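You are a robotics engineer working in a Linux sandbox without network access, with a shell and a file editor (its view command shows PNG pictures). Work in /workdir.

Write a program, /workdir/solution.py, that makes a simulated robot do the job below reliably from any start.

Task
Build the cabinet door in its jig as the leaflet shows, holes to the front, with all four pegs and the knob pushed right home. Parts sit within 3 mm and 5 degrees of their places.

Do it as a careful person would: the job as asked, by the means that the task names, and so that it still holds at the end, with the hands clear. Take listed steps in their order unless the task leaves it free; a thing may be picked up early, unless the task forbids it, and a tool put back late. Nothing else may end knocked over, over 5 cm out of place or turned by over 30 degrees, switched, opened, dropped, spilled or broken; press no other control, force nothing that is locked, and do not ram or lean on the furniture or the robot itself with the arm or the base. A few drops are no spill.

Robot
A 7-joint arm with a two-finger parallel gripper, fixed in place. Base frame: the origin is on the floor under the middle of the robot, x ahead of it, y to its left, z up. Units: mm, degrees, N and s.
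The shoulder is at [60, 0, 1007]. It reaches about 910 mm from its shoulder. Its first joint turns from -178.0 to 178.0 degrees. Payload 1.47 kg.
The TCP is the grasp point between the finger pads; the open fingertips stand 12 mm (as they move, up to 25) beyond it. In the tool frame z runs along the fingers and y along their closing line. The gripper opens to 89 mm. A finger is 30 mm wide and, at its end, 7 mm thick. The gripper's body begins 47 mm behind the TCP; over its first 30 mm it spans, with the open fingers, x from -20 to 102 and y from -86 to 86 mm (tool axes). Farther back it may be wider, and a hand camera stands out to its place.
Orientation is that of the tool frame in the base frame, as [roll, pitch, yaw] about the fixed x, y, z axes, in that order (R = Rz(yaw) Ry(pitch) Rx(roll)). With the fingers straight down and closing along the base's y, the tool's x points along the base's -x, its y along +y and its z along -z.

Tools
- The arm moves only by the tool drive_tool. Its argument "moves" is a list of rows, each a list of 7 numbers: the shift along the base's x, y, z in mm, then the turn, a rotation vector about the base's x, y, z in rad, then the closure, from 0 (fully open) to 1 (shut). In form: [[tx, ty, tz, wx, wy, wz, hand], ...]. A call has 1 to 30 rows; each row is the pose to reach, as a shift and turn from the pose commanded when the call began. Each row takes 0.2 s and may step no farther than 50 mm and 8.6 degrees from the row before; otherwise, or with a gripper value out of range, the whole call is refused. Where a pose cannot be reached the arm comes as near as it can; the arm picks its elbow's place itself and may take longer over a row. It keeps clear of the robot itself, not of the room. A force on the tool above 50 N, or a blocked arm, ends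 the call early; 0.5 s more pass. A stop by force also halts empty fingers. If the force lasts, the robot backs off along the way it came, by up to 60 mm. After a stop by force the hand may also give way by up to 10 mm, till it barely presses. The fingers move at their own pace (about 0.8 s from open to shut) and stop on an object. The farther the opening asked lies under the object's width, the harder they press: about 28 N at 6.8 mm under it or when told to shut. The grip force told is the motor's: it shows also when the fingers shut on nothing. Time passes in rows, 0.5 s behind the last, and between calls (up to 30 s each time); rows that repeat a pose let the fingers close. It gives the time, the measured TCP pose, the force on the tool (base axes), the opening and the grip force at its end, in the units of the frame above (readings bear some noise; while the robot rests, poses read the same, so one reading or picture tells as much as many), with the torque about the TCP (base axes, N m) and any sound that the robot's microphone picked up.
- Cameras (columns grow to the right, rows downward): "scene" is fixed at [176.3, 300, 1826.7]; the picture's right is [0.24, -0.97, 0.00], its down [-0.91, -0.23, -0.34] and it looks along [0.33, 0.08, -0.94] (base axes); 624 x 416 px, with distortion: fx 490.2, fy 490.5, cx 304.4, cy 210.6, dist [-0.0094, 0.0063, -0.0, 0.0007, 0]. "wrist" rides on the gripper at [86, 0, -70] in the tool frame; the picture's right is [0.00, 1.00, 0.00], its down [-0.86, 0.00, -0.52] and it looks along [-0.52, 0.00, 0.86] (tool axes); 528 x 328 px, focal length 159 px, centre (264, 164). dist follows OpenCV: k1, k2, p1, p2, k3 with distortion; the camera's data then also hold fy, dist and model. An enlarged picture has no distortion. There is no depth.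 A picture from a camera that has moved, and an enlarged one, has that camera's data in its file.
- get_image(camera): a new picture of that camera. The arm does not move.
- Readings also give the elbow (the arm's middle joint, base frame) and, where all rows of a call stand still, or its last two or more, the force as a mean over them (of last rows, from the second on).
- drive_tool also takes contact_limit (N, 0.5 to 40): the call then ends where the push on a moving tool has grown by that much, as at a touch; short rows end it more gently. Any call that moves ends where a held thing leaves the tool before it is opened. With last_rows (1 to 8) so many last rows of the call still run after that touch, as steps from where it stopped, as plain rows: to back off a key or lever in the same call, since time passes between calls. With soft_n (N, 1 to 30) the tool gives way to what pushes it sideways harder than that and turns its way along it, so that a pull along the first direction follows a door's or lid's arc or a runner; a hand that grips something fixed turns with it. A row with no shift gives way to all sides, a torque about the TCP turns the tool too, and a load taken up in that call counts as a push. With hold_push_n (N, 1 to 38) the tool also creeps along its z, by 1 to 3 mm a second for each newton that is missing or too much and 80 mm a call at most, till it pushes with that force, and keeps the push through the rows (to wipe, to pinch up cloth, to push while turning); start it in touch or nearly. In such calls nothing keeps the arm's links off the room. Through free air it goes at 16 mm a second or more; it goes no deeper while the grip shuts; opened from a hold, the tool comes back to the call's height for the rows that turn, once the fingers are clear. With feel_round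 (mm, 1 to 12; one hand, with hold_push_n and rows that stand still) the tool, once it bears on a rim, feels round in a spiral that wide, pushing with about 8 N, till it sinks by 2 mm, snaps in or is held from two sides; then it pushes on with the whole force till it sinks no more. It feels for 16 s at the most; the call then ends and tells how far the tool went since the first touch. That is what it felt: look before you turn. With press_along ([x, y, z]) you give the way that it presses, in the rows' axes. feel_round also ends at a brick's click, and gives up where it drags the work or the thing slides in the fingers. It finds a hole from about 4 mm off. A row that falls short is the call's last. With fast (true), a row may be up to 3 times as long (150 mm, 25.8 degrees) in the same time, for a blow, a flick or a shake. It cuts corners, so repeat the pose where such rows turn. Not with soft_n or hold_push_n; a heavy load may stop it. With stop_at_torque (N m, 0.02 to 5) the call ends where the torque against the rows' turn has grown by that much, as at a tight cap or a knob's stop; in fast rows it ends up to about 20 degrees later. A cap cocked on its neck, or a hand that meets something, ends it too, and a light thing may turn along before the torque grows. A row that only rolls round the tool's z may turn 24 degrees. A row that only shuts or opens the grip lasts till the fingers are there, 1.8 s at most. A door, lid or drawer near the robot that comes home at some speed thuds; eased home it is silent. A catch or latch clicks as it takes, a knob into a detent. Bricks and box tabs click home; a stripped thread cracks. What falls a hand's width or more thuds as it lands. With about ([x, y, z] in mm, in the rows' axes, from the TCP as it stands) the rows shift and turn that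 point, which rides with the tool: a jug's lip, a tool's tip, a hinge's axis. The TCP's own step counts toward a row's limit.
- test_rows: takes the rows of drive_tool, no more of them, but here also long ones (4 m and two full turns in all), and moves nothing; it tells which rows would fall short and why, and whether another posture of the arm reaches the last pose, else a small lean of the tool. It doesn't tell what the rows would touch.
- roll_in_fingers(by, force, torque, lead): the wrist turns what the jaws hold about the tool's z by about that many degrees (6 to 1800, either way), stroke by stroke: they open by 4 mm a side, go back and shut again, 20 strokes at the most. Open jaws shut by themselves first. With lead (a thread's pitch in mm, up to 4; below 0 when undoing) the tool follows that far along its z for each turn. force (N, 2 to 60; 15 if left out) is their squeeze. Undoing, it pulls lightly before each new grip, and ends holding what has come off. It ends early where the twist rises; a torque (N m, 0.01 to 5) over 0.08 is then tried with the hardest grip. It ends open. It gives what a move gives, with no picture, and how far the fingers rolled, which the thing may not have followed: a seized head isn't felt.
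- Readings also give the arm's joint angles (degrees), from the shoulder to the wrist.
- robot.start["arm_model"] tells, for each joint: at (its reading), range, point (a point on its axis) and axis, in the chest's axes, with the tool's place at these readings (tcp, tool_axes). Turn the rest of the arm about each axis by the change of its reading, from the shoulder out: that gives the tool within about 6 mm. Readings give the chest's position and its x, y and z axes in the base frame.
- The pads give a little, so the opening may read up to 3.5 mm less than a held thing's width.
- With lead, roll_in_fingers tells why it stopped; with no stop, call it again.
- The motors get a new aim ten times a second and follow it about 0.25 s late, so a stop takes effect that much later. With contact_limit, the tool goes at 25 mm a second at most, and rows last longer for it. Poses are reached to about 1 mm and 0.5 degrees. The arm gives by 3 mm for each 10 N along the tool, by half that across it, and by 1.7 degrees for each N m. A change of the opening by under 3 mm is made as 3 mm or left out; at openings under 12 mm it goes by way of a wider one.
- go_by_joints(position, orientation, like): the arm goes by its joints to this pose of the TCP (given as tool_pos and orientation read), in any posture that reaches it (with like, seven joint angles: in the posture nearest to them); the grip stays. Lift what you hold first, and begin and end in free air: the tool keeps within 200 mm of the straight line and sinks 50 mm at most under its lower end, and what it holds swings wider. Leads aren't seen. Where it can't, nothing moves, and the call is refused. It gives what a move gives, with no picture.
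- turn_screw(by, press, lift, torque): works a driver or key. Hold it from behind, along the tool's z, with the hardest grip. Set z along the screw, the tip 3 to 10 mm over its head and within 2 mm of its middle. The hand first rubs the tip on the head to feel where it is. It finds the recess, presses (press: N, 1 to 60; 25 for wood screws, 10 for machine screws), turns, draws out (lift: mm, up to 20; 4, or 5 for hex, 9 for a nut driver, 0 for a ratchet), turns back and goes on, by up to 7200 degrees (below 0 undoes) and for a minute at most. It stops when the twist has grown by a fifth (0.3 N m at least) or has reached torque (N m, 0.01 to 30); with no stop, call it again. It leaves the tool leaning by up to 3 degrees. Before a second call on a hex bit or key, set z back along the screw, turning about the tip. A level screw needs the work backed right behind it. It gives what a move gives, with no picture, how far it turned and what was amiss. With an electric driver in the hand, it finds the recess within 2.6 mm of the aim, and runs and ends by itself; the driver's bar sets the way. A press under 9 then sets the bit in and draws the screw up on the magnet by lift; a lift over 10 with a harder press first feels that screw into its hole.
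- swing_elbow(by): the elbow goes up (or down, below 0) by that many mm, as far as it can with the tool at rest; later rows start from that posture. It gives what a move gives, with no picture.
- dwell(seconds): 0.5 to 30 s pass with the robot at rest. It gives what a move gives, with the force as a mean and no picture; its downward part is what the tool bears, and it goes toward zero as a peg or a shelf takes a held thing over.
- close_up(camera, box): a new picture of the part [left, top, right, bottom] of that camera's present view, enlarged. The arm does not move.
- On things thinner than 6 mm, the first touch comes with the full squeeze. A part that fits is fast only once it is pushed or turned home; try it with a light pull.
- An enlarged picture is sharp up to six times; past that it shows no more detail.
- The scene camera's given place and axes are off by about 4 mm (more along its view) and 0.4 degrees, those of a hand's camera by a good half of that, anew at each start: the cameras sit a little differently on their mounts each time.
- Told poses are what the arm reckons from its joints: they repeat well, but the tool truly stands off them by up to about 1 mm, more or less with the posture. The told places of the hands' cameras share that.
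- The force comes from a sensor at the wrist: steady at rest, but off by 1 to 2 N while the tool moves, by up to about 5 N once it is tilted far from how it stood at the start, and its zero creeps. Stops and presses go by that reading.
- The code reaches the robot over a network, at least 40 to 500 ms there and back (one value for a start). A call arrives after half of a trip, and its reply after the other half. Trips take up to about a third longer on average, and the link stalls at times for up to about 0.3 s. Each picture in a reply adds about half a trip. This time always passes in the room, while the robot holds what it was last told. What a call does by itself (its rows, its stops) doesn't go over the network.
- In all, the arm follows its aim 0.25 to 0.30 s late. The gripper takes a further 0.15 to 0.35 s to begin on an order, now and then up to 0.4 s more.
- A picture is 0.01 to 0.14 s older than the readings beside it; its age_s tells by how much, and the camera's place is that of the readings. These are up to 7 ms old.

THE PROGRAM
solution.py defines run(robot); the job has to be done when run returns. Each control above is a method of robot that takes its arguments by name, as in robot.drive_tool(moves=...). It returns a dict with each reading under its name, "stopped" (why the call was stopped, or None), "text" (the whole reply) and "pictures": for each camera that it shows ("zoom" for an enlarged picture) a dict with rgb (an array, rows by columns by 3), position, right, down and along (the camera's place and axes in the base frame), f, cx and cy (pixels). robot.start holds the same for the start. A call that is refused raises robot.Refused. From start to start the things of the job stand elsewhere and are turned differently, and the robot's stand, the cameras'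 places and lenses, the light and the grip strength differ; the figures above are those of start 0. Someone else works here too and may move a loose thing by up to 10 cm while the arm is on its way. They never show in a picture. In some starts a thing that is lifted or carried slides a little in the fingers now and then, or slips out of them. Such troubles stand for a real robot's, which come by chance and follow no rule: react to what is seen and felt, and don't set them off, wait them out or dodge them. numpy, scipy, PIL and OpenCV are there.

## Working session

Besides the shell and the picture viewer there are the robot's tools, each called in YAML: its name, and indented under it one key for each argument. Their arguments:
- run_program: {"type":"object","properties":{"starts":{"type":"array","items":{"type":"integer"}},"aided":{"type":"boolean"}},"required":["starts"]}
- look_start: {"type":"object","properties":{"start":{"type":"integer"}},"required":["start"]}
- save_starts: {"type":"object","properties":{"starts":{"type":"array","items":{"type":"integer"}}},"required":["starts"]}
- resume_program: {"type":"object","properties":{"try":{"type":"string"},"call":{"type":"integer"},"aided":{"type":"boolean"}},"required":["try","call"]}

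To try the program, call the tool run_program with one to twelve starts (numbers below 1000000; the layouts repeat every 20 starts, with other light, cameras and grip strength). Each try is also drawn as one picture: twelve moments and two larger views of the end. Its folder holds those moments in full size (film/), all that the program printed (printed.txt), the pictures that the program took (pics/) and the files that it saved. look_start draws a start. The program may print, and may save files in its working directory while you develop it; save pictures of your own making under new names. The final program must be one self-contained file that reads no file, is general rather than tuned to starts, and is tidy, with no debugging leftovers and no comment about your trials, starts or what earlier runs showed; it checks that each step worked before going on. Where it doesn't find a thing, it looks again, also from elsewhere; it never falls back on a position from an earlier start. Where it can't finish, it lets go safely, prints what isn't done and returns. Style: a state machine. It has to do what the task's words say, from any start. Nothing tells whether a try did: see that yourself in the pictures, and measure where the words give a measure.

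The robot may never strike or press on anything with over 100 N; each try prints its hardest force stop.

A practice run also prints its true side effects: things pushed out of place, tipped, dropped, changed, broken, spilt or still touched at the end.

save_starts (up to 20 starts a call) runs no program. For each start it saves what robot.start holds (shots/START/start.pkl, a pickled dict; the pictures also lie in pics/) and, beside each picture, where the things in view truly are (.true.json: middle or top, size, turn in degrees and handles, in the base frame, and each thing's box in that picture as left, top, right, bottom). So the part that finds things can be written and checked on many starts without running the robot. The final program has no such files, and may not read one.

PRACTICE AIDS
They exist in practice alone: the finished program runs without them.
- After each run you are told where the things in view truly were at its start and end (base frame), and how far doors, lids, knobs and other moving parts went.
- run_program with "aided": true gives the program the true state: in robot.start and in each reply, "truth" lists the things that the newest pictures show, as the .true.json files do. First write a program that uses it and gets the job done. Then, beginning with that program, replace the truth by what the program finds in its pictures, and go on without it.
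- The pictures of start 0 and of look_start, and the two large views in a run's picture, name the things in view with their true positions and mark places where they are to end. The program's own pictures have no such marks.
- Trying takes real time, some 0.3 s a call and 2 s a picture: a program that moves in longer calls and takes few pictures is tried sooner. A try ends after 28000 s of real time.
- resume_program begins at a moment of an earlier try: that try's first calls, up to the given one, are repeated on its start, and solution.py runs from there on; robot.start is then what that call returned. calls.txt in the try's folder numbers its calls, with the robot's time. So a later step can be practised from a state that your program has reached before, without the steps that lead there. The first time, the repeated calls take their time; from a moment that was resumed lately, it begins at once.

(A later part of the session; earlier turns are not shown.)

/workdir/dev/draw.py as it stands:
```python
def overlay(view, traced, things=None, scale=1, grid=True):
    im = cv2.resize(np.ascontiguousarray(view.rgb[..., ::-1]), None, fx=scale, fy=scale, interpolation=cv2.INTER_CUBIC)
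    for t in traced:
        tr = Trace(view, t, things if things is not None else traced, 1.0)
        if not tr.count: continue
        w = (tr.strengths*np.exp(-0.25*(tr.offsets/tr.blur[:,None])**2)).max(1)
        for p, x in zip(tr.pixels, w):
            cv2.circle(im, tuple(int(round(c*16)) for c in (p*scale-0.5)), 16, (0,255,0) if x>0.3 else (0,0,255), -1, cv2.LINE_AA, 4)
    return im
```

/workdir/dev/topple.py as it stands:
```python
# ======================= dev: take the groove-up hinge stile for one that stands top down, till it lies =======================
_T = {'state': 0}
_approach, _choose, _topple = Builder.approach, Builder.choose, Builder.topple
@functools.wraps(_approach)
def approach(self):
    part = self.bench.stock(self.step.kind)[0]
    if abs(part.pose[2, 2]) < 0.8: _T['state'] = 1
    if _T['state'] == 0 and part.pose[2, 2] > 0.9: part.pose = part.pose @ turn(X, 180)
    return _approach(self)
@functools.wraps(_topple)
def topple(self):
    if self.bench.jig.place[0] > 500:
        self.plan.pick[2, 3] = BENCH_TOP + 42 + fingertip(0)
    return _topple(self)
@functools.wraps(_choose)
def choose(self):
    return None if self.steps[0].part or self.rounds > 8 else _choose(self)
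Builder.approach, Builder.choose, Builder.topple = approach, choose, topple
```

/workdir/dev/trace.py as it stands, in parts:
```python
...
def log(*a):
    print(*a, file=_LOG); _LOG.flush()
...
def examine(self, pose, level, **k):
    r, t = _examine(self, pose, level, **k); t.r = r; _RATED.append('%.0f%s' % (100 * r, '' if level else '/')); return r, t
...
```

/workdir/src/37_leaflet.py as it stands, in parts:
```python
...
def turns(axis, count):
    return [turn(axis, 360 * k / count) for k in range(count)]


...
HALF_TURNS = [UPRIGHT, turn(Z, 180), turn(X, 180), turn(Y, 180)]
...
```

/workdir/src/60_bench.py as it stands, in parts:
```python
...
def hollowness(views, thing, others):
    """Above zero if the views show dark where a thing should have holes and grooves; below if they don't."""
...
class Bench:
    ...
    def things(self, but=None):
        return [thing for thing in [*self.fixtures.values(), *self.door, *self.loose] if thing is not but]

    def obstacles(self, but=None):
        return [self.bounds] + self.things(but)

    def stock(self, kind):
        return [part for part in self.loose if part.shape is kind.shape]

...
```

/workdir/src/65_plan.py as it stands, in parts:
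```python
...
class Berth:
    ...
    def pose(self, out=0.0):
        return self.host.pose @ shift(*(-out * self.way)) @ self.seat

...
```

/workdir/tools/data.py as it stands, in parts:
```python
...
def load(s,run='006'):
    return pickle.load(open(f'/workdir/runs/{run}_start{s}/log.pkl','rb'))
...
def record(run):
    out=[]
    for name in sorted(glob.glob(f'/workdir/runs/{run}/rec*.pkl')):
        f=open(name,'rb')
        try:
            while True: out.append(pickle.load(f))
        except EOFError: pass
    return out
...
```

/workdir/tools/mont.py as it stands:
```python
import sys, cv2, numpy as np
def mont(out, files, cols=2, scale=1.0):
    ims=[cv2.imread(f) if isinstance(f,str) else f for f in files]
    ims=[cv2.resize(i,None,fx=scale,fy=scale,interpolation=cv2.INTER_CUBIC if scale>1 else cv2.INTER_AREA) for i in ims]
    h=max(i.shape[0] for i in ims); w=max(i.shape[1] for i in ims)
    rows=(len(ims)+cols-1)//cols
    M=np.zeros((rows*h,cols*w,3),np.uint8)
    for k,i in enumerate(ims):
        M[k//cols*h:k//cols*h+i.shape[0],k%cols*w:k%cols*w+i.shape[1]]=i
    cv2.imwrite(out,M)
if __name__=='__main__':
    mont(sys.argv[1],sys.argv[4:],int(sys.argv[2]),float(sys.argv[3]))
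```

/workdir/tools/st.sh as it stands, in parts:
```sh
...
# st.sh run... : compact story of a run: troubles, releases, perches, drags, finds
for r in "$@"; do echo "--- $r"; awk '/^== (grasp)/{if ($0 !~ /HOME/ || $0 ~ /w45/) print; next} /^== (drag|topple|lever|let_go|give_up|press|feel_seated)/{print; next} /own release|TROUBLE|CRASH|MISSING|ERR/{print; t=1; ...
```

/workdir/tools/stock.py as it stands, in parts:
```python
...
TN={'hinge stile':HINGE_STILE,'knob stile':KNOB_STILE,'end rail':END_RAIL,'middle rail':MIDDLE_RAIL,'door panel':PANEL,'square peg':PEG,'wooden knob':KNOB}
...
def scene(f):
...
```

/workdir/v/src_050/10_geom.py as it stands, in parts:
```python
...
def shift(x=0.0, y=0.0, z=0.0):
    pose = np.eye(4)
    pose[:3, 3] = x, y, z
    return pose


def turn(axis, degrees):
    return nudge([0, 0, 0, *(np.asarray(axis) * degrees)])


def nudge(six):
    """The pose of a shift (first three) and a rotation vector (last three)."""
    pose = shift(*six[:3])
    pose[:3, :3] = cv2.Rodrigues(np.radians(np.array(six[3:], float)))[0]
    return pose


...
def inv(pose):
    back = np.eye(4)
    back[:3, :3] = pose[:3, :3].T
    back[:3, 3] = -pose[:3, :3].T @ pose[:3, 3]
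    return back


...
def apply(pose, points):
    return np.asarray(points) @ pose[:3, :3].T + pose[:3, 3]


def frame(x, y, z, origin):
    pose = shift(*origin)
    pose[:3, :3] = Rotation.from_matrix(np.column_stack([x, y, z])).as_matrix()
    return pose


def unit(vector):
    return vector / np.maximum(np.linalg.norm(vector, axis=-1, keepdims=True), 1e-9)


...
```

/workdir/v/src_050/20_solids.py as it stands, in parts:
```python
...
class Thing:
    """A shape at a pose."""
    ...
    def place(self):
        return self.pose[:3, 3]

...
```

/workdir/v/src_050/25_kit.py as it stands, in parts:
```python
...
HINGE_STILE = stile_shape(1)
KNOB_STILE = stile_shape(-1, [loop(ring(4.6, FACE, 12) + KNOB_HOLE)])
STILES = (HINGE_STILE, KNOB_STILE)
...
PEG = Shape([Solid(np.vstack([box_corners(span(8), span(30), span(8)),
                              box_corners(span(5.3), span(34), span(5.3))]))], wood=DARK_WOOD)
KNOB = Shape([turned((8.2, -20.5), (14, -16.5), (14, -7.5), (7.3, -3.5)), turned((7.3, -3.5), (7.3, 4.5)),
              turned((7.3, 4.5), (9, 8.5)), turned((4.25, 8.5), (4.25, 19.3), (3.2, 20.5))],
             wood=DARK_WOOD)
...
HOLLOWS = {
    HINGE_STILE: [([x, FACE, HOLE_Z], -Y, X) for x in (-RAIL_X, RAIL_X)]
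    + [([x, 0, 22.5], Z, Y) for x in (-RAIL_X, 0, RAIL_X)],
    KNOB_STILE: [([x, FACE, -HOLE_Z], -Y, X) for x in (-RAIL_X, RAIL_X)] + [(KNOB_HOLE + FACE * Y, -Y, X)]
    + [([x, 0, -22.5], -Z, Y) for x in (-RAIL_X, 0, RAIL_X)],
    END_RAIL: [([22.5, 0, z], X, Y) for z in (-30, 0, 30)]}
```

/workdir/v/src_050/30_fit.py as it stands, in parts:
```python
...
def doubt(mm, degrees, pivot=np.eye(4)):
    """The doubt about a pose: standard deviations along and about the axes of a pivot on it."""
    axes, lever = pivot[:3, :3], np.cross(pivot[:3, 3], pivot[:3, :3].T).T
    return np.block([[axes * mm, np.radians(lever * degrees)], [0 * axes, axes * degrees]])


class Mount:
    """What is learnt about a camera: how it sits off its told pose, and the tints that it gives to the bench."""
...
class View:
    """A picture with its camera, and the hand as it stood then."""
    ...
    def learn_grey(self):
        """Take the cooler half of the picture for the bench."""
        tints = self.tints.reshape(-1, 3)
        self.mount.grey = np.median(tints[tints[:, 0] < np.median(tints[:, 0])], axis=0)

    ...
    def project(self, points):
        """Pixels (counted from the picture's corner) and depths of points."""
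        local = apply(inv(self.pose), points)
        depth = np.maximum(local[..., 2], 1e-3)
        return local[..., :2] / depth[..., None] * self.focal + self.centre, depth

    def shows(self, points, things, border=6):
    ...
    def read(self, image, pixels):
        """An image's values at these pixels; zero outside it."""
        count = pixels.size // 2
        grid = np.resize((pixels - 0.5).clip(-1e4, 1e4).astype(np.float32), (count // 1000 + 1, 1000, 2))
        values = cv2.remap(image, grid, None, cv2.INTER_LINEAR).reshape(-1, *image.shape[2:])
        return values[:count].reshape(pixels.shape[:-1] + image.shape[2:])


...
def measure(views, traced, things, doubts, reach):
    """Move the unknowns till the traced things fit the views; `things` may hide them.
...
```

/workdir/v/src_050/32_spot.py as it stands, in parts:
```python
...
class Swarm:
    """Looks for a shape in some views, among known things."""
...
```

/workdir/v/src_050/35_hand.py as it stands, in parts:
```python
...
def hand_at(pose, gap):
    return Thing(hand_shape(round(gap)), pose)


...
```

run_program:
  starts: [1,12,6,9,2]
  aided: true

```text
start 1: the program ran to its end; ended at 403 s after 154 calls; force stops 0; side effects: none; picture: runs/053_start1/film.png
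truly, at the start (base frame, mm): hinge stile middle [439.0, 244.0, 762.0], turned -46.0 degrees; knob stile middle [407.0, 179.0, 762.0], turned -46.0 degrees; end rail middle [247.0, 382.0, 829.0], turned -45.0 degrees; middle rail middle [304.0, 438.0, 829.0], turned -45.0 degrees; end rail middle [361.0, 495.0, 829.0], turned 135.0 degrees; door panel middle [672.0, 92.0, 808.0], turned -45.0 degrees; door panel middle [721.0, 142.0, 808.0], turned -45.0 degrees; square peg middle [561.0, 69.0, 766.0], turned -40.0 degrees; square peg middle [590.0, 39.0, 766.0], turned -45.0 degrees; square peg middle [619.0, 11.0, 766.0], turned -45.0 degrees; square peg middle [647.0, -18.0, 766.0], turned -45.0 degrees; wooden knob middle [739.0, -82.0, 760.0], turned -42.0 degrees
truly, at the end (base frame, mm): hinge stile middle [520.0, 308.0, 802.0], turned -45.0 degrees; knob stile middle [406.0, 178.0, 762.0], turned -45.0 degrees; end rail middle [247.0, 382.0, 829.0], turned -45.0 degrees; middle rail middle [304.0, 438.0, 829.0], turned -45.0 degrees; end rail middle [361.0, 495.0, 829.0], turned 135.0 degrees; door panel middle [672.0, 92.0, 808.0], turned -45.0 degrees; door panel middle [721.0, 142.0, 808.0], turned -45.0 degrees; square peg middle [561.0, 69.0, 766.0], turned -40.0 degrees; square peg middle [590.0, 39.0, 766.0], turned -45.0 degrees; square peg middle [619.0, 11.0, 766.0], turned -45.0 degrees; square peg middle [647.0, -18.0, 766.0], turned -45.0 degrees; wooden knob middle [739.0, -82.0, 760.0], turned -42.0 degrees

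start 12: the program ran to its end; ended at 294 s after 105 calls; force stops 0; side effects: none; picture: runs/053_start12/film.png
truly, at the start (base frame, mm): hinge stile middle [531.0, 331.0, 762.0], turned -41.0 degrees; knob stile middle [463.0, 247.0, 762.0], turned -48.0 degrees; end rail middle [318.0, 453.0, 829.0], turned -45.0 degrees; middle rail middle [375.0, 509.0, 829.0], turned -45.0 degrees; end rail middle [431.0, 566.0, 829.0], turned 135.0 degrees; door panel middle [742.0, 163.0, 808.0], turned -45.0 degrees; door panel middle [792.0, 212.0, 808.0], turned -45.0 degrees; square peg middle [630.0, 138.0, 766.0], turned -48.0 degrees; square peg middle [661.0, 110.0, 766.0], turned -45.0 degrees; square peg middle [692.0, 77.0, 766.0], turned -51.0 degrees; square peg middle [720.0, 53.0, 766.0], turned -44.0 degrees; wooden knob middle [818.0, -41.0, 751.0], turned 37.0 degrees
truly, at the end (base frame, mm): hinge stile middle [591.0, 379.0, 802.0], turned -45.0 degrees; knob stile middle [463.0, 247.0, 762.0], turned -48.0 degrees; end rail middle [318.0, 453.0, 829.0], turned -45.0 degrees; middle rail middle [375.0, 509.0, 829.0], turned -45.0 degrees; end rail middle [431.0, 566.0, 829.0], turned 135.0 degrees; door panel middle [742.0, 163.0, 808.0], turned -45.0 degrees; door panel middle [792.0, 212.0, 808.0], turned -45.0 degrees; square peg middle [630.0, 138.0, 766.0], turned -48.0 degrees; square peg middle [661.0, 110.0, 766.0], turned -45.0 degrees; square peg middle [692.0, 77.0, 766.0], turned -51.0 degrees; square peg middle [720.0, 53.0, 766.0], turned -44.0 degrees; wooden knob middle [818.0, -41.0, 751.0], turned 37.0 degrees

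start 6: the program ran to its end; ended at 343 s after 122 calls; force stops 0; side effects: none; picture: runs/053_start6/film.png
truly, at the start (base frame, mm): hinge stile middle [328.0, 322.0, 762.0], turned -43.0 degrees; knob stile middle [258.0, 271.0, 762.0], turned -58.0 degrees; end rail middle [106.0, 453.0, 829.0], turned -45.0 degrees; middle rail middle [163.0, 509.0, 829.0], turned -45.0 degrees; end rail middle [219.0, 566.0, 829.0], turned 135.0 degrees; door panel middle [530.0, 163.0, 808.0], turned -45.0 degrees; door panel middle [580.0, 212.0, 808.0], turned -45.0 degrees; square peg middle [428.0, 136.0, 766.0], turned -53.0 degrees; square peg middle [452.0, 104.0, 766.0], turned -44.0 degrees; square peg middle [488.0, 75.0, 766.0], turned -44.0 degrees; square peg middle [506.0, 53.0, 766.0], turned -45.0 degrees; wooden knob middle [538.0, -22.0, 751.0], turned -176.0 degrees
truly, at the end (base frame, mm): hinge stile middle [378.0, 379.0, 802.0], turned -45.0 degrees; knob stile middle [244.0, 244.0, 762.0], turned -45.0 degrees; end rail middle [106.0, 453.0, 829.0], turned -45.0 degrees; middle rail middle [163.0, 509.0, 829.0], turned -45.0 degrees; end rail middle [219.0, 566.0, 829.0], turned 135.0 degrees; door panel middle [530.0, 163.0, 808.0], turned -45.0 degrees; door panel middle [580.0, 212.0, 808.0], turned -45.0 degrees; square peg middle [428.0, 136.0, 766.0], turned -53.0 degrees; square peg middle [452.0, 104.0, 766.0], turned -44.0 degrees; square peg middle [488.0, 75.0, 766.0], turned -44.0 degrees; square peg middle [506.0, 53.0, 766.0], turned -45.0 degrees; wooden knob middle [538.0, -22.0, 751.0], turned -176.0 degrees; leaflet middle [784.0, 425.0, 873.0], turned -52.0 degrees

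start 9: the program ran to its end; ended at 308 s after 116 calls; force stops 0; side effects: none; picture: runs/053_start9/film.png
truly, at the start (base frame, mm): hinge stile middle [388.0, 302.0, 762.0], turned -46.0 degrees; knob stile middle [394.0, 234.0, 762.0], turned -45.0 degrees; end rail middle [212.0, 417.0, 829.0], turned -45.0 degrees; middle rail middle [269.0, 474.0, 829.0], turned -45.0 degrees; end rail middle [325.0, 530.0, 829.0], turned 135.0 degrees; door panel middle [636.0, 127.0, 808.0], turned -45.0 degrees; door panel middle [686.0, 177.0, 808.0], turned -45.0 degrees; square peg middle [525.0, 110.0, 766.0], turned -67.0 degrees; square peg middle [559.0, 65.0, 766.0], turned -48.0 degrees; square peg middle [591.0, 39.0, 766.0], turned -41.0 degrees; square peg middle [612.0, 18.0, 766.0], turned -45.0 degrees; wooden knob middle [688.0, -80.0, 751.0], turned 138.0 degrees
truly, at the end (base frame, mm): hinge stile middle [484.0, 343.0, 802.0], turned -45.0 degrees; knob stile middle [350.0, 208.0, 762.0], turned -45.0 degrees; end rail middle [212.0, 417.0, 829.0], turned -45.0 degrees; middle rail middle [269.0, 474.0, 829.0], turned -45.0 degrees; end rail middle [325.0, 530.0, 829.0], turned 135.0 degrees; door panel middle [636.0, 127.0, 808.0], turned -45.0 degrees; door panel middle [686.0, 177.0, 808.0], turned -45.0 degrees; square peg middle [525.0, 110.0, 766.0], turned -67.0 degrees; square peg middle [559.0, 65.0, 766.0], turned -48.0 degrees; square peg middle [591.0, 39.0, 766.0], turned -41.0 degrees; square peg middle [612.0, 18.0, 766.0], turned -45.0 degrees; wooden knob middle [688.0, -80.0, 751.0], turned 138.0 degrees

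start 2: the program ran to its end; ended at 427 s after 150 calls; force stops 0; side effects: none; picture: runs/053_start2/film.png
truly, at the start (base frame, mm): hinge stile middle [380.0, 268.0, 762.0], turned -47.0 degrees; knob stile middle [296.0, 252.0, 762.0], turned -46.0 degrees; end rail middle [141.0, 417.0, 829.0], turned -45.0 degrees; middle rail middle [198.0, 474.0, 829.0], turned -45.0 degrees; end rail middle [255.0, 530.0, 829.0], turned 135.0 degrees; door panel middle [566.0, 127.0, 808.0], turned -45.0 degrees; door panel middle [615.0, 177.0, 808.0], turned -45.0 degrees; square peg middle [462.0, 100.0, 766.0], turned -52.0 degrees; square peg middle [489.0, 69.0, 766.0], turned -40.0 degrees; square peg middle [517.0, 37.0, 766.0], turned -40.0 degrees; square peg middle [541.0, 23.0, 766.0], turned -47.0 degrees; wooden knob middle [614.0, -63.0, 760.0], turned -64.0 degrees
truly, at the end (base frame, mm): hinge stile middle [413.0, 343.0, 802.0], turned 135.0 degrees; knob stile middle [290.0, 219.0, 762.0], turned -45.0 degrees; end rail middle [141.0, 417.0, 829.0], turned -45.0 degrees; middle rail middle [198.0, 474.0, 829.0], turned -45.0 degrees; end rail middle [255.0, 530.0, 829.0], turned 135.0 degrees; door panel middle [566.0, 127.0, 808.0], turned -45.0 degrees; door panel middle [615.0, 177.0, 808.0], turned -45.0 degrees; square peg middle [462.0, 100.0, 766.0], turned -52.0 degrees; square peg middle [489.0, 69.0, 766.0], turned -40.0 degrees; square peg middle [517.0, 37.0, 766.0], turned -40.0 degrees; square peg middle [541.0, 23.0, 766.0], turned -47.0 degrees; wooden knob middle [614.0, -63.0, 760.0], turned -64.0 degrees; leaflet middle [835.0, 405.0, 873.0], turned -43.0 degrees
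```

```bash
cd /workdir && for s in 1 12 6 9; do echo "-- $s"; awk '/TRUE hinge/{t=$0} /^== (topple|drag)/{print $2,t; n=1} /TROUBLE/{print} n&&/#/{n++; if(n==5)print} /^== look_around/&&n{print "  ->",t; n=0}' runs/053_start$s/log.txt | sed 's/  */ /g; s/\[ /[/g; s/ \]/]/g; s/TRUE hinge stile//' | cut -c1-130; done; echo "-- 2"; awk '/TRUE hinge/{t=$0} /^== (topple|drag|grasp|release|look_around|check)/{print $0,t} /TROUBLE|found.*STILE|confirm.*HINGE|sight.*HINGE/{print}' runs/053_start2/log.txt | sed 's/  */ /g; s/\[ /[/g; s/ \]/]/g; s/TRUE hinge stile/T/; s/hinge stile cpu [0-9]*//; s/ host.*//' | cut -c1-140
```

```text
-- 1
topple  [-12.1 -102.1 22.] y-1 t90
 #36 t96 drive n2 [0. 0. 40.] r0 -> [-11.8 -101. 105.8] F [0 0 0] gap 0.0 sq21 
 ->  [-11.4 -75.9 9.] y-1 t0
drag  [-11.4 -75.9 9.] y-1 t0
 #61 t181 drive n1 [0. 0. -5.] r0 -> [-11.3 -76.7 24.2] F [-1 -5 10] gap 0.0 sq17 
 ->  [-14.2 -139.6 9.] y0 t0
drag  [-14.2 -139.6 9.] y0 t0
 #89 t267 drive n1 [0. 0. -5.] r0 -> [-14.1 -139.7 43.] F [-1 -5 11] gap 0.0 sq21 
 ->  [-10.7 -100.7 9.] y-10 t0
-- 12
topple  [-8.6 -75.4 22.] y4 t90
 #43 t147 drive n2 [0. 0. 40.] r0 -> [-9.4 -77.7 106.7] F [0 0 0] gap 0.0 sq17 
 ->  [-7.2 -99.5 9.] y4 t180
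-- 6
topple  [3.9 -75.4 22.] y2 t90
 #60 t184 drive n2 [0. 0. 40.] r0 -> [4.7 -78.1 106.] F [0 0 -1] gap 0.0 sq19 
 ->  [4.6 -112.9 9.] y2 t180
-- 9
topple  [-39. -97.6 22.] y-1 t90
 #53 t155 drive n2 [0. 0. 40.] r0 -> [-38.9 -98.7 100.5] F [0 -1 0] gap 0.0 sq20 
 ->  [-39.1 -121.6 9.] y-1 t180
-- 2
== look_around  T [30.4 -78.8 22.] y-2 t90
 found KNOB_STILE 0.76 [-19. -147. 23. 0. 0. -1.] err [-0.6 1. 0.7]
 found HINGE_STILE 0.63 [29. -77. 23. 0. 0. -2.] err [-0.8 0.1 0.7]
 M002 confirm True 19/ 23 43/ 24/ 0/ 0/ HINGE_STILE at [23.2 -93.1 25.2] d [-5.8 -15.9 2.6] [-35.4 -0.2 0.4] ERR [-6.6 -15.8 3.2]
 M003 confirm True 11/ 10 44/ 56/ 58/ 47/ HINGE_STILE at [29.6 -66.8 27.4] d [6.4 26.4 2.2] [72.1 0.7 0.1] ERR [-0.2 10.6 5.4]
== drag  T [29.9 -77.3 22.] y-2 t90
== look_around  T [13.6 -92.1 22.] y-1 t90
 found HINGE_STILE 0.61 [13. -92. 23. 0. 0. -1.] err [-0.1 0.4 0.8]
== grasp  grip w19 c5 gap 35 [-0. 0. -1.] perch T [13.6 -92.1 22.] y-1 t90
== release  T [13.6 -92.1 22.] y-1 t90
 M008 confirm True 42/ 42 49/ 0/ 41/ 0/ HINGE_STILE at [13.4 -91.8 22.7] d [-0.1 0. -0.2] [-0.4 -0. -0.] err [-0.2 0.4 0.7]
== topple  T [13.6 -92.1 22.] y-1 t90
== look_around  T [13.5 -114.8 9.] y-1 t180
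 found HINGE_STILE 0.59 [13. -114. 10. 1. 126. 127.] err [-0.6 0.4 0.6]
 M010 confirm True 91/ 83 HINGE_STILE at [12. -114.4 10.1] d [-0.9 0. 0.6] [-0.3 -0.1 -0.] err [-1.4 0.4 1.1]
== grasp  grip w45 c35 gap 61 [0.31 -0.01 -0.95] perch T [13.5 -114.8 9.] y-1 t180
 M011 sight 0.61 HINGE_STILE at [1.1 30.4 130.9] d [0.5 0.1 0.] [0.2 -0.1 0.1] err [-1.6 0.9 -0.1]
 M012 sight 0.60 HINGE_STILE at [-0.3 30.5 110.8] d [0.5 0.1 -0.2] [0.1 0.1 0.] err [-0.9 0.2 0.8]
== release  T [-0.2 29.5 104.] y-0 t102
 M013 confirm True 13/ 14 0/ 28 0/ 27 42/ 41 37/ 42 HINGE_STILE at [9.6 24.6 102.6] d [9.9 -5.2 0.1] [0. 0. 0.1] ERR [9.1 0.1 0.6]
== grasp  grip w19 c0 gap 35 [-0. 0. -1.] HOME T [0.5 24.6 102.] y-0 t90
 M014 sight 0.46 HINGE_STILE at [0.4 -50.2 109.7] d [0. 0.1 -0.1] [-0.1 0.1 0.1] ERR [-11.2 0.2 -0.3]
 M015 sight 0.44 HINGE_STILE at [4. -0.5 110.1] d [3.9 -0.3 0.5] [-0. 0.4 0.] ERR [-7.7 0.4 0.1]
 M016 sight 0.50 HINGE_STILE at [7.8 -0.6 109.8] d [7.5 0.3 0.3] [-0.1 -0. -0.] err [0.2 0.3 -0.2]
 M017 sight 0.49 HINGE_STILE at [0.2 -0.9 108.7] d [-0.1 0. 0.] [-0. -0. 0.] err [-0.2 0. -0.3]
== release  T [1.1 -0.2 63.] y180 t90
== check  T [0.4 -0.9 62.] y180 t90
 M018 sight 0.48 HINGE_STILE at [0.4 0.1 63.4] d [0.1 0.2 1.] [-0. 0.1 -0.1] err [-0.1 0.9 1.4]
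```

```bash
cd /workdir; cat tools/stock.py tools/stockall.sh; ls data | grep -c stock_; sed -n 30,70p tools/data.py
```

```text
# stock.py grab RUN... : save the first tours after troubles;  stock.py FILE... : find the parts in them, against the truth
import sys,re,os
exec(open('/workdir/tools/data.py').read())
TN={'hinge stile':HINGE_STILE,'knob stile':KNOB_STILE,'end rail':END_RAIL,'middle rail':MIDDLE_RAIL,'door panel':PANEL,'square peg':PEG,'wooden knob':KNOB}
def grab(run):
    L=open(f'/workdir/runs/{run}/log.txt').read().splitlines(); tours=[]; n=0; want=0
    for l in L:
        if m:=re.match(r'   #(\d+)',l): n=int(m[1])
        if l.startswith('== grasp'): want=1
        if l.startswith('== look_around'): a=n; name=l[15:].split(' cpu')[0]
        if ' stock ' in l and want:
            want=0; tours.append((a,n+4,name,[np.array(eval(x)) for x in re.findall(r'array\((\[.*?\])\)',l)]))
    if not tours: return
    R=record(run); m=[t for c in R[1:30] for t in c[2].get('truth') or [] if t['name']=='middle rail'][0]; Y_=turn(Z,round(m['yaw']/45)*45)
    J=shift(*(np.array(m['centre'])-apply(Y_,[-245,-60,89])))@Y_
    grey=[c[2]['pictures']['zoom'] for c in R[1:40] if c[0]=='close_up'][7]
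    for a,b,name,mounts in tours:
        last=None; pics=[]; truth={}
        for k,(c,args,r) in enumerate(R[1:b+1]):
            if c!='close_up': last=r
            elif k>=a:
                pics.append((args['camera'],r['pictures']['zoom'],last['tool_pos'],last['orientation'],last['finger_gap']))
                for t in r.get('truth') or []:
                    if t['name'] in TN: truth[(t['name'],*np.round(np.array(t['centre'])/4))]=t
        pickle.dump(dict(J=J,grey=grey,pics=pics,step=name,mounts=mounts,truth=list(truth.values())),open(f'/workdir/data/stock_{run}_{a}.pkl','wb'))
def scene(f):
    d=pickle.load(open(f,'rb')); J=d['J']; steps=leaflet(); b=Bench(Thing(JIG,J),steps)
    b.fixtures.update({RAIL_RACK:Thing(RAIL_RACK,J@shift(-245,-60)),PANEL_RACK:Thing(PANEL_RACK,J@shift(260,-10)),TRAY:Thing(TRAY,J@shift(290,-140))})
    for st in steps:
        if st.name==d['step']: break
        st.part=Thing(st.kind.shape,J@st.seat)
    M={'wrist':Mount(False),'scene':Mount(True)}
    for m,six in zip(M.values(),d['mounts']): m.pose=nudge(six)
    View(d['grey'],M['wrist']).learn_grey(); views=[]; own={}
    for cam,p,pos,ori,gap in d['pics']:
        T=shift(*pos); T[:3,:3]=Rotation.from_euler('xyz',ori,degrees=True).as_matrix()
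        views.append(View(p,own.setdefault(tuple(pos),copy.copy(M[cam])) if cam=='wrist' else M[cam],hand_at(T,gap)))
    W=[v for v in views if not v.mount.sees_arm]; A=[v for v in views if v.mount.sees_arm]
    b.find_fixtures(W); A[0].learn_grey(); measure(A,b.things(),b.things(),{A[0].mount:doubt([3,3,6],.35)},22)
    loose=[t for t in d['truth'] if not any(p.shape is TN[t['name']] and np.linalg.norm(p.place-t['centre'])<9 for p in b.door)]
    return b,views,loose,st
def test(f):
    b,views,loose,st=scene(f); t0=time.time(); b.take_stock(views,None); J=b.jig.pose; out=[]
    near=lambda p,t:p.shape is TN[t['name']] and np.linalg.norm(p.place-t['centre'])<5
    out+=['MISSED %s %s t%d'%(t['name'],apply(inv(J),t['centre']).round(),t['tilt']) for t in loose if not any(near(p,t) for p in b.loose) and (TN[t['name']] is st.kind.shape or TN[t['name']] not in (PEG,KNOB))]
    out+=['FALSE %s %s'%([k for k in TN if TN[k] is p.shape][0],six_of(inv(J)@p.pose).round()) for p in b.loose if not any(near(p,t) for t in loose)]
    print(os.path.basename(f)[6:-4],st.name,'%.0fs'%(time.time()-t0),re.sub(' +',' ','; '.join(out)) or 'ok',flush=True)
if __name__=='__main__':
    if sys.argv[1]=='grab':
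        for r in sys.argv[2:]: grab(r)
    else:
        for f in sys.argv[1:]: test(f)
#!/bin/sh
# stockall.sh out files...
export OMP_NUM_THREADS=1; o=$1; shift
ls "$@" | xargs -P 2 -n 4 python3 /workdir/tools/stock.py > $o 2>&1
echo "$(grep -c ' ok$' $o) ok of $(wc -l < $o)"; grep -v ' ok$' $o | sort
118
        def f(**a):
            if self.k>=len(self.calls): raise EndOfRecord()
            c,_,reply=self.calls[self.k]; self.k+=1
            assert c==name,(self.k,c,name)
            return reply
        return f
class Tour(Replay):
    def __init__(self,f):
        r=pickle.load(open(f,'rb')); self.start=r[0]; self.calls=r[1:]; self.k=0
time.sleep=lambda s:None
```

```bash
cd /workdir && export OMP_NUM_THREADS=1; sed -i "s/if l.startswith('== grasp'): want=1/if l.startswith(('== grasp','== topple')): want=1/" tools/stock.py; python3 tools/stock.py grab 052_start6 052_start9 053_start1 053_start12 053_start6 053_start9 053_start2 047_start394 047_start396 2>&1 | tail -3; cat > tools/hollow.py <<'E'
# hollow.py FILE.. : scores of the four half turns for flat stiles and end rails (the first is the true one); V=1 per view
import sys
args=sys.argv[1:]; __name__='x'
exec(open('/workdir/tools/stock.py').read())
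for f in args:
    d=pickle.load(open(f,'rb'))
    if not any(TN[t['name']] in HOLLOWS and abs(t['tilt']-90)>87 for t in d['truth']): continue
    b,views,loose,st=scene(f); J=b.jig.pose
    b.loose=[Thing(TN[t['name']],shift(*t['centre'])@turn(Z,t['yaw'])@turn(X,t['tilt']-90)) for t in loose if TN[t['name']] not in (PEG,KNOB)]
    for p in b.loose:
        if p.shape in HOLLOWS and abs(p.pose[2,1])>.99:
            p.pose=Swarm(views,p.shape,b.obstacles(but=p)).examine(p.pose,True)[1].pose
            s=np.array([[hollowness([v],Thing(p.shape,p.pose@fl),b.things(but=p)) for v in views] for fl in HALF_TURNS]); t=s.sum(axis=1)
            print(os.path.basename(f)[6:-4],[k for k in TN if TN[k] is p.shape][0][:5],apply(inv(J),p.place)[:2].round(),'up' if p.pose[2,1]<0 else 'down',t.round(1),'margin %.1f'%(t[0]-t[1:].max()),flush=True)
            if os.environ.get('V'):
                print(s.round(1)); ims=[]
                for v in views:
                    px=v.project(p.corners)[0]; c=px.mean(axis=0); w=np.ptp(px,axis=0).max()/2+10
                    e=px[-1]-px[3]; M=cv2.getRotationMatrix2D(tuple(map(float,c)),np.degrees(np.arctan(e[1]/e[0])),200/w); M[:,2]+=np.array([210,55])-c
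                    ims.append(cv2.warpAffine(v.rgb[...,::-1],M,(420,110)))
                ims+=[0*ims[0]]*(-len(ims)%3); cv2.imwrite('/tmp/hol.png',np.vstack([np.hstack(ims[k:k+3]) for k in range(0,len(ims),3)]))
E
V=1 python3 tools/hollow.py data/stock_053_start2_*; ls data/stock_* | xargs -P2 -n10 python3 tools/hollow.py 2>&1 | sed 's/  */ /g; s/\[ /[/g' | awk '{print $NF,$0}' | sort -n > /tmp/hol0; wc -l < /tmp/hol0; head -12 /tmp/hol0
```

```text
053_start2_83 hinge [  13. -114.] down [ -4.  -18.9 -18.6  -4. ] margin 0.0
[[ 0.   0.   0.   0.   0.  -1.  -2.  -1.   0.   0.   0. ]
 [-2.  -1.  -1.  -1.  -1.  -2.  -4.  -3.  -1.  -0.9 -2. ]
 [-1.9 -1.  -1.  -3.  -3.  -0.9 -2.  -2.  -1.  -0.9 -1.9]
 [ 0.   0.   0.  -2.  -2.   0.   0.   0.   0.   0.   0. ]]
14
0.0 053_start2_83 hinge [13. -114.] down [-4. -18.9 -18.6 -4. ] margin 0.0
0.7 053_start9_53 hinge [-39. -121.] down [-3.3 -16.3 -16.4 -4. ] margin 0.7
0.8 052_start6_81 hinge [-5. -156.] down [-1.2 -16.2 -15.9 -2. ] margin 0.8
1.0 039_start321_39 hinge [0. -91.] down [0. -10.9 -11.2 -1. ] margin 1.0
1.0 039_start322_39 hinge [-2. -86.] down [0. -11. -11.7 -1. ] margin 1.0
1.0 039_start325_39 hinge [1. -91.] down [0. -8.8 -11.1 -1. ] margin 1.0
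1.1 053_start6_60 hinge [5. -113.] down [-2.9 -17.8 -18.2 -4. ] margin 1.1
3.0 047_start394_99 hinge [-6. -99.] down [0. -15. -17.5 -3. ] margin 3.0
3.9 053_start12_43 hinge [-8. -99.] down [-0.1 -16. -19.4 -4. ] margin 3.9
4.0 047_start394_41 hinge [-7. -109.] down [0. -13.9 -18.5 -4. ] margin 4.0
5.0 039_start317_294 knob [-1. -126.] down [1. -22.1 -26.3 -4. ] margin 5.0
14.0 047_start396_48 hinge [-0. -74.] up [14. 0. -6. -19.8] margin 14.0
```

View /tmp/hol.png

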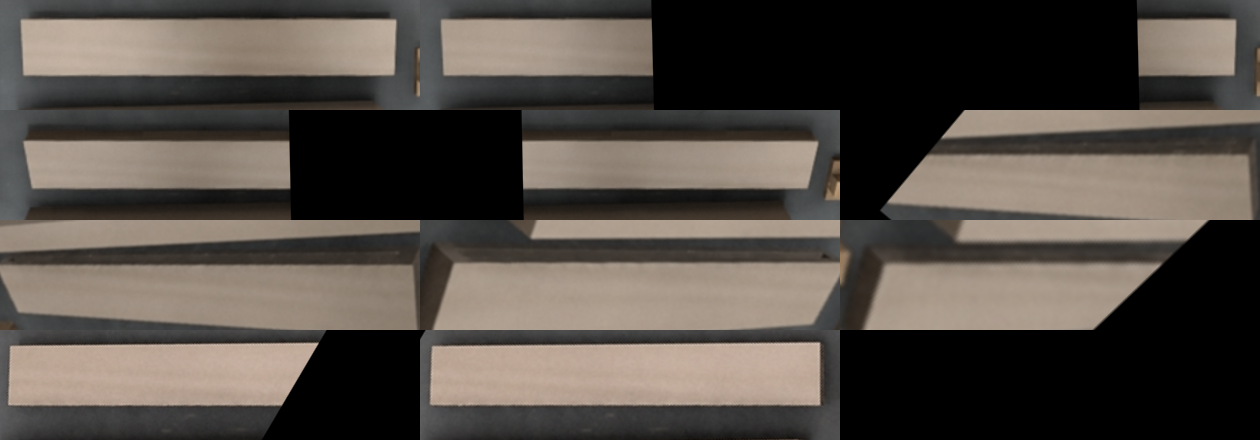

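```bash
cd /workdir && export OMP_NUM_THREADS=1; cat > /tmp/hol2.py <<'E'
import sys
args=sys.argv[1:]; __name__='x'
exec(open('/workdir/tools/stock.py').read())
rows=[]
for n in args:
    b,views,loose,st=scene(f'/workdir/data/stock_{n}.pkl'); J=b.jig.pose
    b.loose=[Thing(TN[t['name']],shift(*t['centre'])@turn(Z,t['yaw'])@turn(X,t['tilt']-90)) for t in loose if TN[t['name']] not in (PEG,KNOB)]
    p=[p for p in b.loose if p.shape in STILES and abs(p.pose[2,1])>.99][0]
    p.pose=Swarm(views,p.shape,b.obstacles(but=p)).examine(p.pose,True)[1].pose
    row=[]
    for side in (1,-1):
        side*=1 if p.shape is HINGE_STILE else -1
        xs,ys=np.meshgrid(np.linspace(-155,155,310),np.linspace(14,-14,56)); P=apply(p.pose,np.dstack([xs,ys,0*xs+22.5*side]).reshape(-1,3))
        def q(v):
            sh=v.shows(P[::7],b.things(but=p)).mean(); return sh*(unit(v.pose[:3,3]-p.place)@p.pose[:3,2]*side)*v.focal[0]/v.project(p.place[None])[1][0]
        for v in sorted(views,key=q,reverse=True)[:2]:
            im=v.read(v.image,v.project(P)[0]).mean(axis=1).reshape(56,310); m=np.median(im[14:42,20:-20][im[14:42,20:-20]>0]) if (im>0).any() else 0
            im=np.uint8(np.clip(128+8*(im-m),0,255)); cv2.putText(im,'%.2f'%q(v),(2,10),0,.35,0,1); row.append(np.pad(im,2))
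    rows.append(np.hstack(row))
cv2.imwrite('/tmp/hol.png',np.vstack(rows))
E
python3 /tmp/hol2.py 053_start2_83 053_start9_53 052_start6_81 039_start321_39 039_start322_39 039_start325_39 053_start6_60 047_start394_99 053_start12_43 039_start317_294
```

```text
(no output)
```

View /tmp/hol.png

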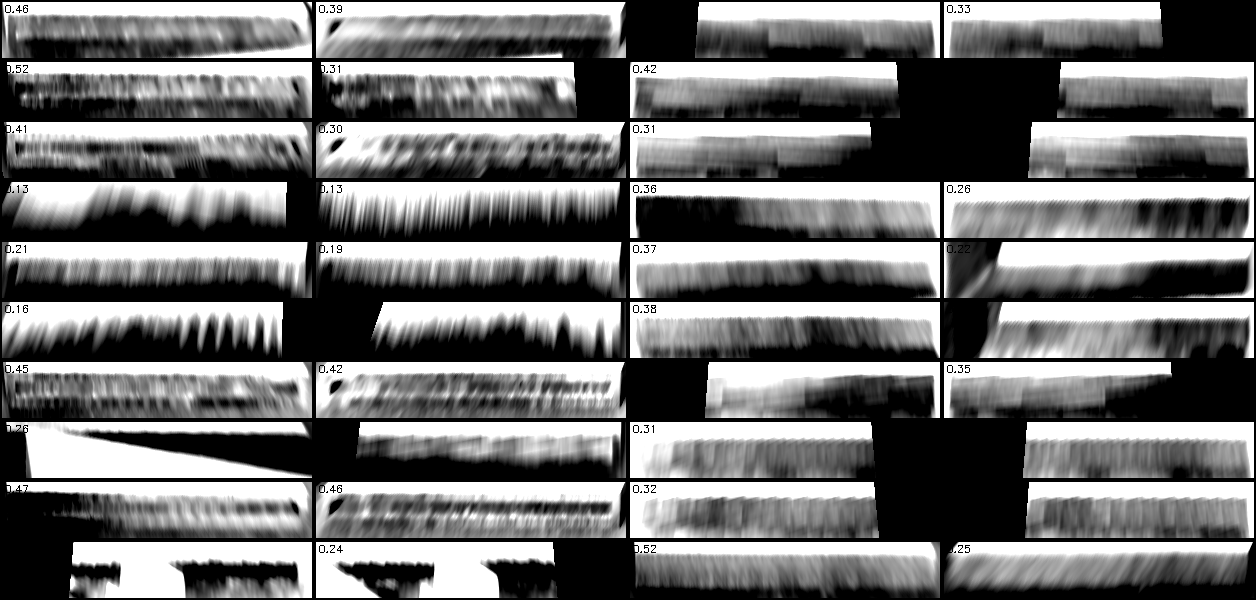

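```bash
cd /workdir && tail -2 /tmp/hol0; for f in runs/0[2-5]*/log.txt; do x=$(grep -E "found END_RAIL" $f | sed 's/  */ /g; s/\[ /[/g' | grep -vE "\. (88|89|90)\. " | cut -c17-60 | tr '\n' ';'); [ -n "$x" ] && echo "$(basename $(dirname $f)) $x $(tail -1 $(dirname $f)/printed.txt | cut -c1-30)"; done | cut -c1-200
```

```text
14.0 052_start9_75 hinge [1. -178.] up [12. -2. -4. -17.7] margin 14.0
14.0 053_start1_36 hinge [-11. -76.] up [15. 1. -7. -21.3] margin 14.0
026_start100 0.60 [-125. -66. 49. -55. 3. -1.] err [-0.3 ; Not done: knob
028_start145 0.64 [-156. -62. 37. -51. -49. 28.] err [-0.; The door is built.
038_start308 0.60 [19. -64. 10. -68. 71. -70.] err [-0.2 ; The door is built.
039_start317 0.61 [-334. -92. 29. 64. 45. 67.] err [-0.6 ; The door is built.
039_start319 0.58 [-97. -134. 36. 62. 30. 16.] err [0.1 -; The door is built.
039_start322 0.53 [-76. -91. 22. -17. -89. -18.] err [-0.; The door is built.
039_start323 0.50 [-140. -116. 42. 61. -1. -1.] err [-1.2; Not done: right panel, knob st
039_start325 0.71 [166. -80. 25. -80. 16. -42.] err [-0.2; The door is built.
039_start330 0.55 [180. -62. 22. 64. -73. 64.] err [-0.2 ; The door is built.
046_start361 0.57 [106. -133. 40. -0. -93. 154.] err [0.4; carry: the part has left the f
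048_start304 0.61 [-185. -110. 46. 24. -117. -112.] err [; Not done: knob
```

```bash
cd /workdir && cat tools/grab.py tools/held.py | cut -c1-220; grep -c "stile.*grip w45" runs/0[3-5]*/log.txt | grep -v ":0" | sed 's/runs.//; s/.log.txt//' | tr '\n' ' '
```

```text
# replay runs with their own program; store each sight_held situation -> data/held_RUN.pkl
import pickle,glob,sys,os,numpy as np
from PIL import Image
src=open('/workdir/tools/data.py').read(); exec(src[src.index('def record'):])
os.makedirs('/workdir/data',exist_ok=True)
for run in sys.argv[1:]:
    code=open(f'/workdir/runs/{run}/solution.py').read(); code=code[:code.index('def run(robot)')]
    g={}; exec(compile(code,'s','exec'),g); N={id(v):k for k,v in g.items() if isinstance(v,g['Shape'])}
    r=Replay(run); b=g['Builder'](r); out=[]; B=g['Builder']; f=B.sight_held
    T=lambda ts:[(N[id(t.shape)],t.pose.copy()) for t in ts]
    def sh(self,*a,**k):
        part=self.arm.held; be=self.plan.berth; k0=r.k; e=self.eyes
        d=dict(run=run,k=k0,args=a,part=T([part])[0],pose=self.arm.pose,in_hand=self.arm.in_hand,gap=self.arm.gap,grip=self.plan.grip.pose,step=self.steps.index(self.step),
            berth=(N.get(id(be.host.shape)),be.nominal,be.seat,be.way,be.mouth,be.lead,be.final),door=T(self.bench.door),fixtures=T(self.bench.fixtures.values()),loose=T([t for t in self.bench.loose if t is not part]),
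            mounts={n:(m.pose,m.grey) for n,m in e.mounts.items()})
        try: return f(self,*a,**k)
        finally:
            c=r.calls[k0:r.k]; d['pics']=[(x[1]['camera'],x[2]['pictures']['zoom']) for x in c]; d['truth']=[t for x in c for t in x[2].get('truth') or []]; d['result']=part.pose; out.append(d)
    B.sight_held=sh
    try: b.run()
    except (EndOfRecord,AssertionError) as e: print('stopped',repr(e))
    pickle.dump(out,open(f'/workdir/data/held_{run}.pkl','wb')); print(run,len(out),flush=True)
# evaluate sight_held on stored situations: held.py SHAPE [slide] [half]
exec(open('/workdir/tools/data.py').read())
import types
def cases(name,first_only=True):
    for f in sorted(glob.glob('/workdir/data/held_*.pkl')):
        last=None
        for d in pickle.load(open(f,'rb')):
            new=last is None or last['step']!=d['step'] or np.abs(last['grip']-d['grip']).max()>1e-6; last=d
            if d['part'][0]==name and (new or not first_only) and d['truth']: yield d
TN={'HINGE_STILE':'hinge stile','KNOB_STILE':'knob stile','END_RAIL':'end rail','MIDDLE_RAIL':'middle rail','PANEL':'door panel','PEG':'square peg','KNOB':'wooden knob'}
STEPS=leaflet()
def setup(d,slide=None):
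    b=Builder.__new__(Builder); G=globals(); T=lambda e:Thing(G[e[0]],e[1].copy())
    b.steps=[replace(s) for s in STEPS]; fx=[T(e) for e in d['fixtures']]; b.bench=Bench(fx[0],b.steps); b.bench.fixtures={t.shape:t for t in fx}
    for s,e in zip(b.steps,d['door']): s.part=T(e)
    part=T(d['part']); b.bench.loose=[part]+[T(e) for e in d['loose']]; b.step=b.steps[d['step']]
    n,nom,*rest=d['berth']; host=Thing(G[n],nom) if n else joined(b.bench.door,nom)
    b.plan=Plan(part,part.pose,Grip(d['grip'],d['gap']),berth=Berth(host,*rest))
    b.arm=types.SimpleNamespace(held=part,pose=d['pose'],in_hand=d['in_hand'] if slide is None else slide@d['in_hand'],gap=d['gap']); part.pose=b.arm.pose@b.arm.in_hand
    mounts={n:Mount(n=='scene') for n in d['mounts']}
    for n,(p,g) in d['mounts'].items(): mounts[n].pose,mounts[n].grey=p,g
    pics=iter(d['pics']); b.views=[]
    def look(cam,*a):
        c,p=next(pics); assert c==cam; b.views.append(View(p,mounts[c],hand_at(d['pose'],d['gap']))); return b.views[-1]
    b.eyes=types.SimpleNamespace(mounts=mounts,look=look)
    return b,part
def err(d,part,J):
    return min([(part.place-t['centre'])@J[:3,:3] for t in d['truth'] if t['name']==TN[d['part'][0]]] or [np.full(3,np.nan)],key=np.linalg.norm)
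if __name__=='__main__':
    E=[]; size=float(sys.argv[2])
    for n,d in enumerate(cases(sys.argv[1])):
        if len(sys.argv)>3 and n%2!=int(sys.argv[3]): continue
        rng=np.random.default_rng(n); s=None
        if size:
            up=d['pose'][2,:3]*[1,0,1]; s=shift(*(up*rng.uniform(.3,1)*size+rng.normal(size=3)*[1,0,1]*size/6))@shift(z=15)@turn(Y,rng.normal()*4)@shift(z=-15)
        b,part=setup(d,s); J=b.bench.jig.pose; e0=err(d,part,J)
        try: b.sight_held()
        except Trouble as t: print(t)
        e=err(d,part,J); E.append(e)
        if abs(e[0])>2 or abs(e[2])>3.5: print(d['run'],d['k'],'before',e0.round(1),'after',e.round(1),'tilt %.0f'%np.degrees(np.arcsin(d['pose'][2,0])),'cam',apply(inv(d['in_hand']),[86,0,-70]).round())
    E=np.abs(E); print(len(E),'mean',np.nanmean(E,axis=0).round(2),'x>2:',(E[:,0]>2).sum(),'x>4:',(E[:,0]>4).sum())
033_start253:1 036_start297:1 039_start317:1 039_start318:1 039_start319:1 039_start321:1 039_start322:1 039_start325:1 047_start394:2 047_start396:1 048_start141:4 048_start157:1 052_start1:1 052_start12:1 052_start6:1 052_start9:1 053_start1:1 053_start12:1 053_start2:1 053_start6:1 053_start9:1 
```

```bash
cd /workdir && export OMP_NUM_THREADS=1; cat > tools/groove.py <<'E'
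# groove.py RUN.. : stiles held by their edges: hollowness of "groove on top" in the scene view at the porch
import sys,re
exec(open('/workdir/tools/data.py').read())
ims=[]
for run in sys.argv[1:]:
    R=record(run); L=[l for l in open(f'/workdir/runs/{run}/log.txt') if ' stock ' in l][0]
    six=[np.array(eval(x)) for x in re.findall(r'array\((\[.*?\])\)',L)][1]; m=Mount(True); m.pose=nudge(six)
    View([c[2]['pictures']['zoom'] for c in R[1:] if c[0]=='close_up' and c[1]['camera']=='scene'][0],m).learn_grey()
    fresh=True
    for c,a,r in R[1:]:
        if c!='close_up':
            last=r; fresh|=r['gripper_force']<5; continue
        if fresh and a['camera']=='scene' and 41<last['finger_gap']<46 and last['gripper_force']>10:
            T=shift(*last['tool_pos']); T[:3,:3]=Rotation.from_euler('xyz',last['orientation'],degrees=True).as_matrix(); fresh=False
            t=[t for t in r['truth'] if 'stile' in t['name'] and np.linalg.norm(t['centre']-T[:3,3])<80]
            if not t: continue
            t=t[0]; z=T[:3,1]*np.sign(T[2,1]); x=turn(Z,t['yaw'])[:3,0]; P=frame(x,np.cross(z,x),z,t['centre']+np.random.default_rng(len(ims)).normal(size=3))
            shape=HINGE_STILE if t['name'][0]=='h' else KNOB_STILE; p=Thing(shape,P)
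            v=View(r['pictures']['zoom'],copy.copy(m),hand_at(T,45))
            h=lambda:[round(hollowness([v],Thing(shape,P@f),[]),1) for f in turns(Y,2)]
            h0=h(); measure([v],[p],[p],{v.mount:doubt(1.2,.1,inv(v.pose)@P)},4)
            print(run,t['name'],'raw',np.array(h0),'fitted',np.array(h()),flush=True)
            ims.append(cv2.resize(v.rgb[...,::-1],(210,140)))
ims+=[0*ims[0]]*(-len(ims)%6); cv2.imwrite('/tmp/hol.png',np.vstack([np.hstack(ims[k:k+6]) for k in range(0,len(ims),6)]))
E
python3 tools/groove.py $(grep -l "stile.*grip w45" runs/0{33,36,39,47,48,53}*/log.txt | sed 's/runs.//; s/.log.txt//')
```

```text
033_start253 knob stile raw [ 0. -3.] fitted [ 0. -3.]
036_start297 knob stile raw [ 0. -3.] fitted [ 0. -3.]
039_start317 knob stile raw [ 0.  -2.9] fitted [ 0. -3.]
039_start318 knob stile raw [ 0. -3.] fitted [ 0.  -2.8]
039_start319 knob stile raw [ 0.  -2.8] fitted [ 0. -3.]
039_start321 hinge stile raw [2. 0.] fitted [2. 0.]
039_start322 hinge stile raw [2. 0.] fitted [2. 0.]
039_start325 hinge stile raw [2. 0.] fitted [2. 0.]
047_start394 hinge stile raw [2. 0.] fitted [2. 0.]
047_start396 hinge stile raw [ 4.  -1.9] fitted [ 4. -2.]
048_start141 hinge stile raw [0. 0.] fitted [0. 0.]
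048_start141 hinge stile raw [2. 0.] fitted [2. 0.]
048_start157 knob stile raw [ 0. -3.] fitted [ 0. -3.]
053_start1 hinge stile raw [ 0.  -1.9] fitted [ 4.  -1.9]
053_start12 hinge stile raw [2. 0.] fitted [2. 0.]
053_start2 hinge stile raw [-3.5 -1.7] fitted [-3.3 -2. ]
053_start6 hinge stile raw [2. 0.] fitted [2. 0.]
053_start9 hinge stile raw [2. 0.] fitted [2. 0.]
```

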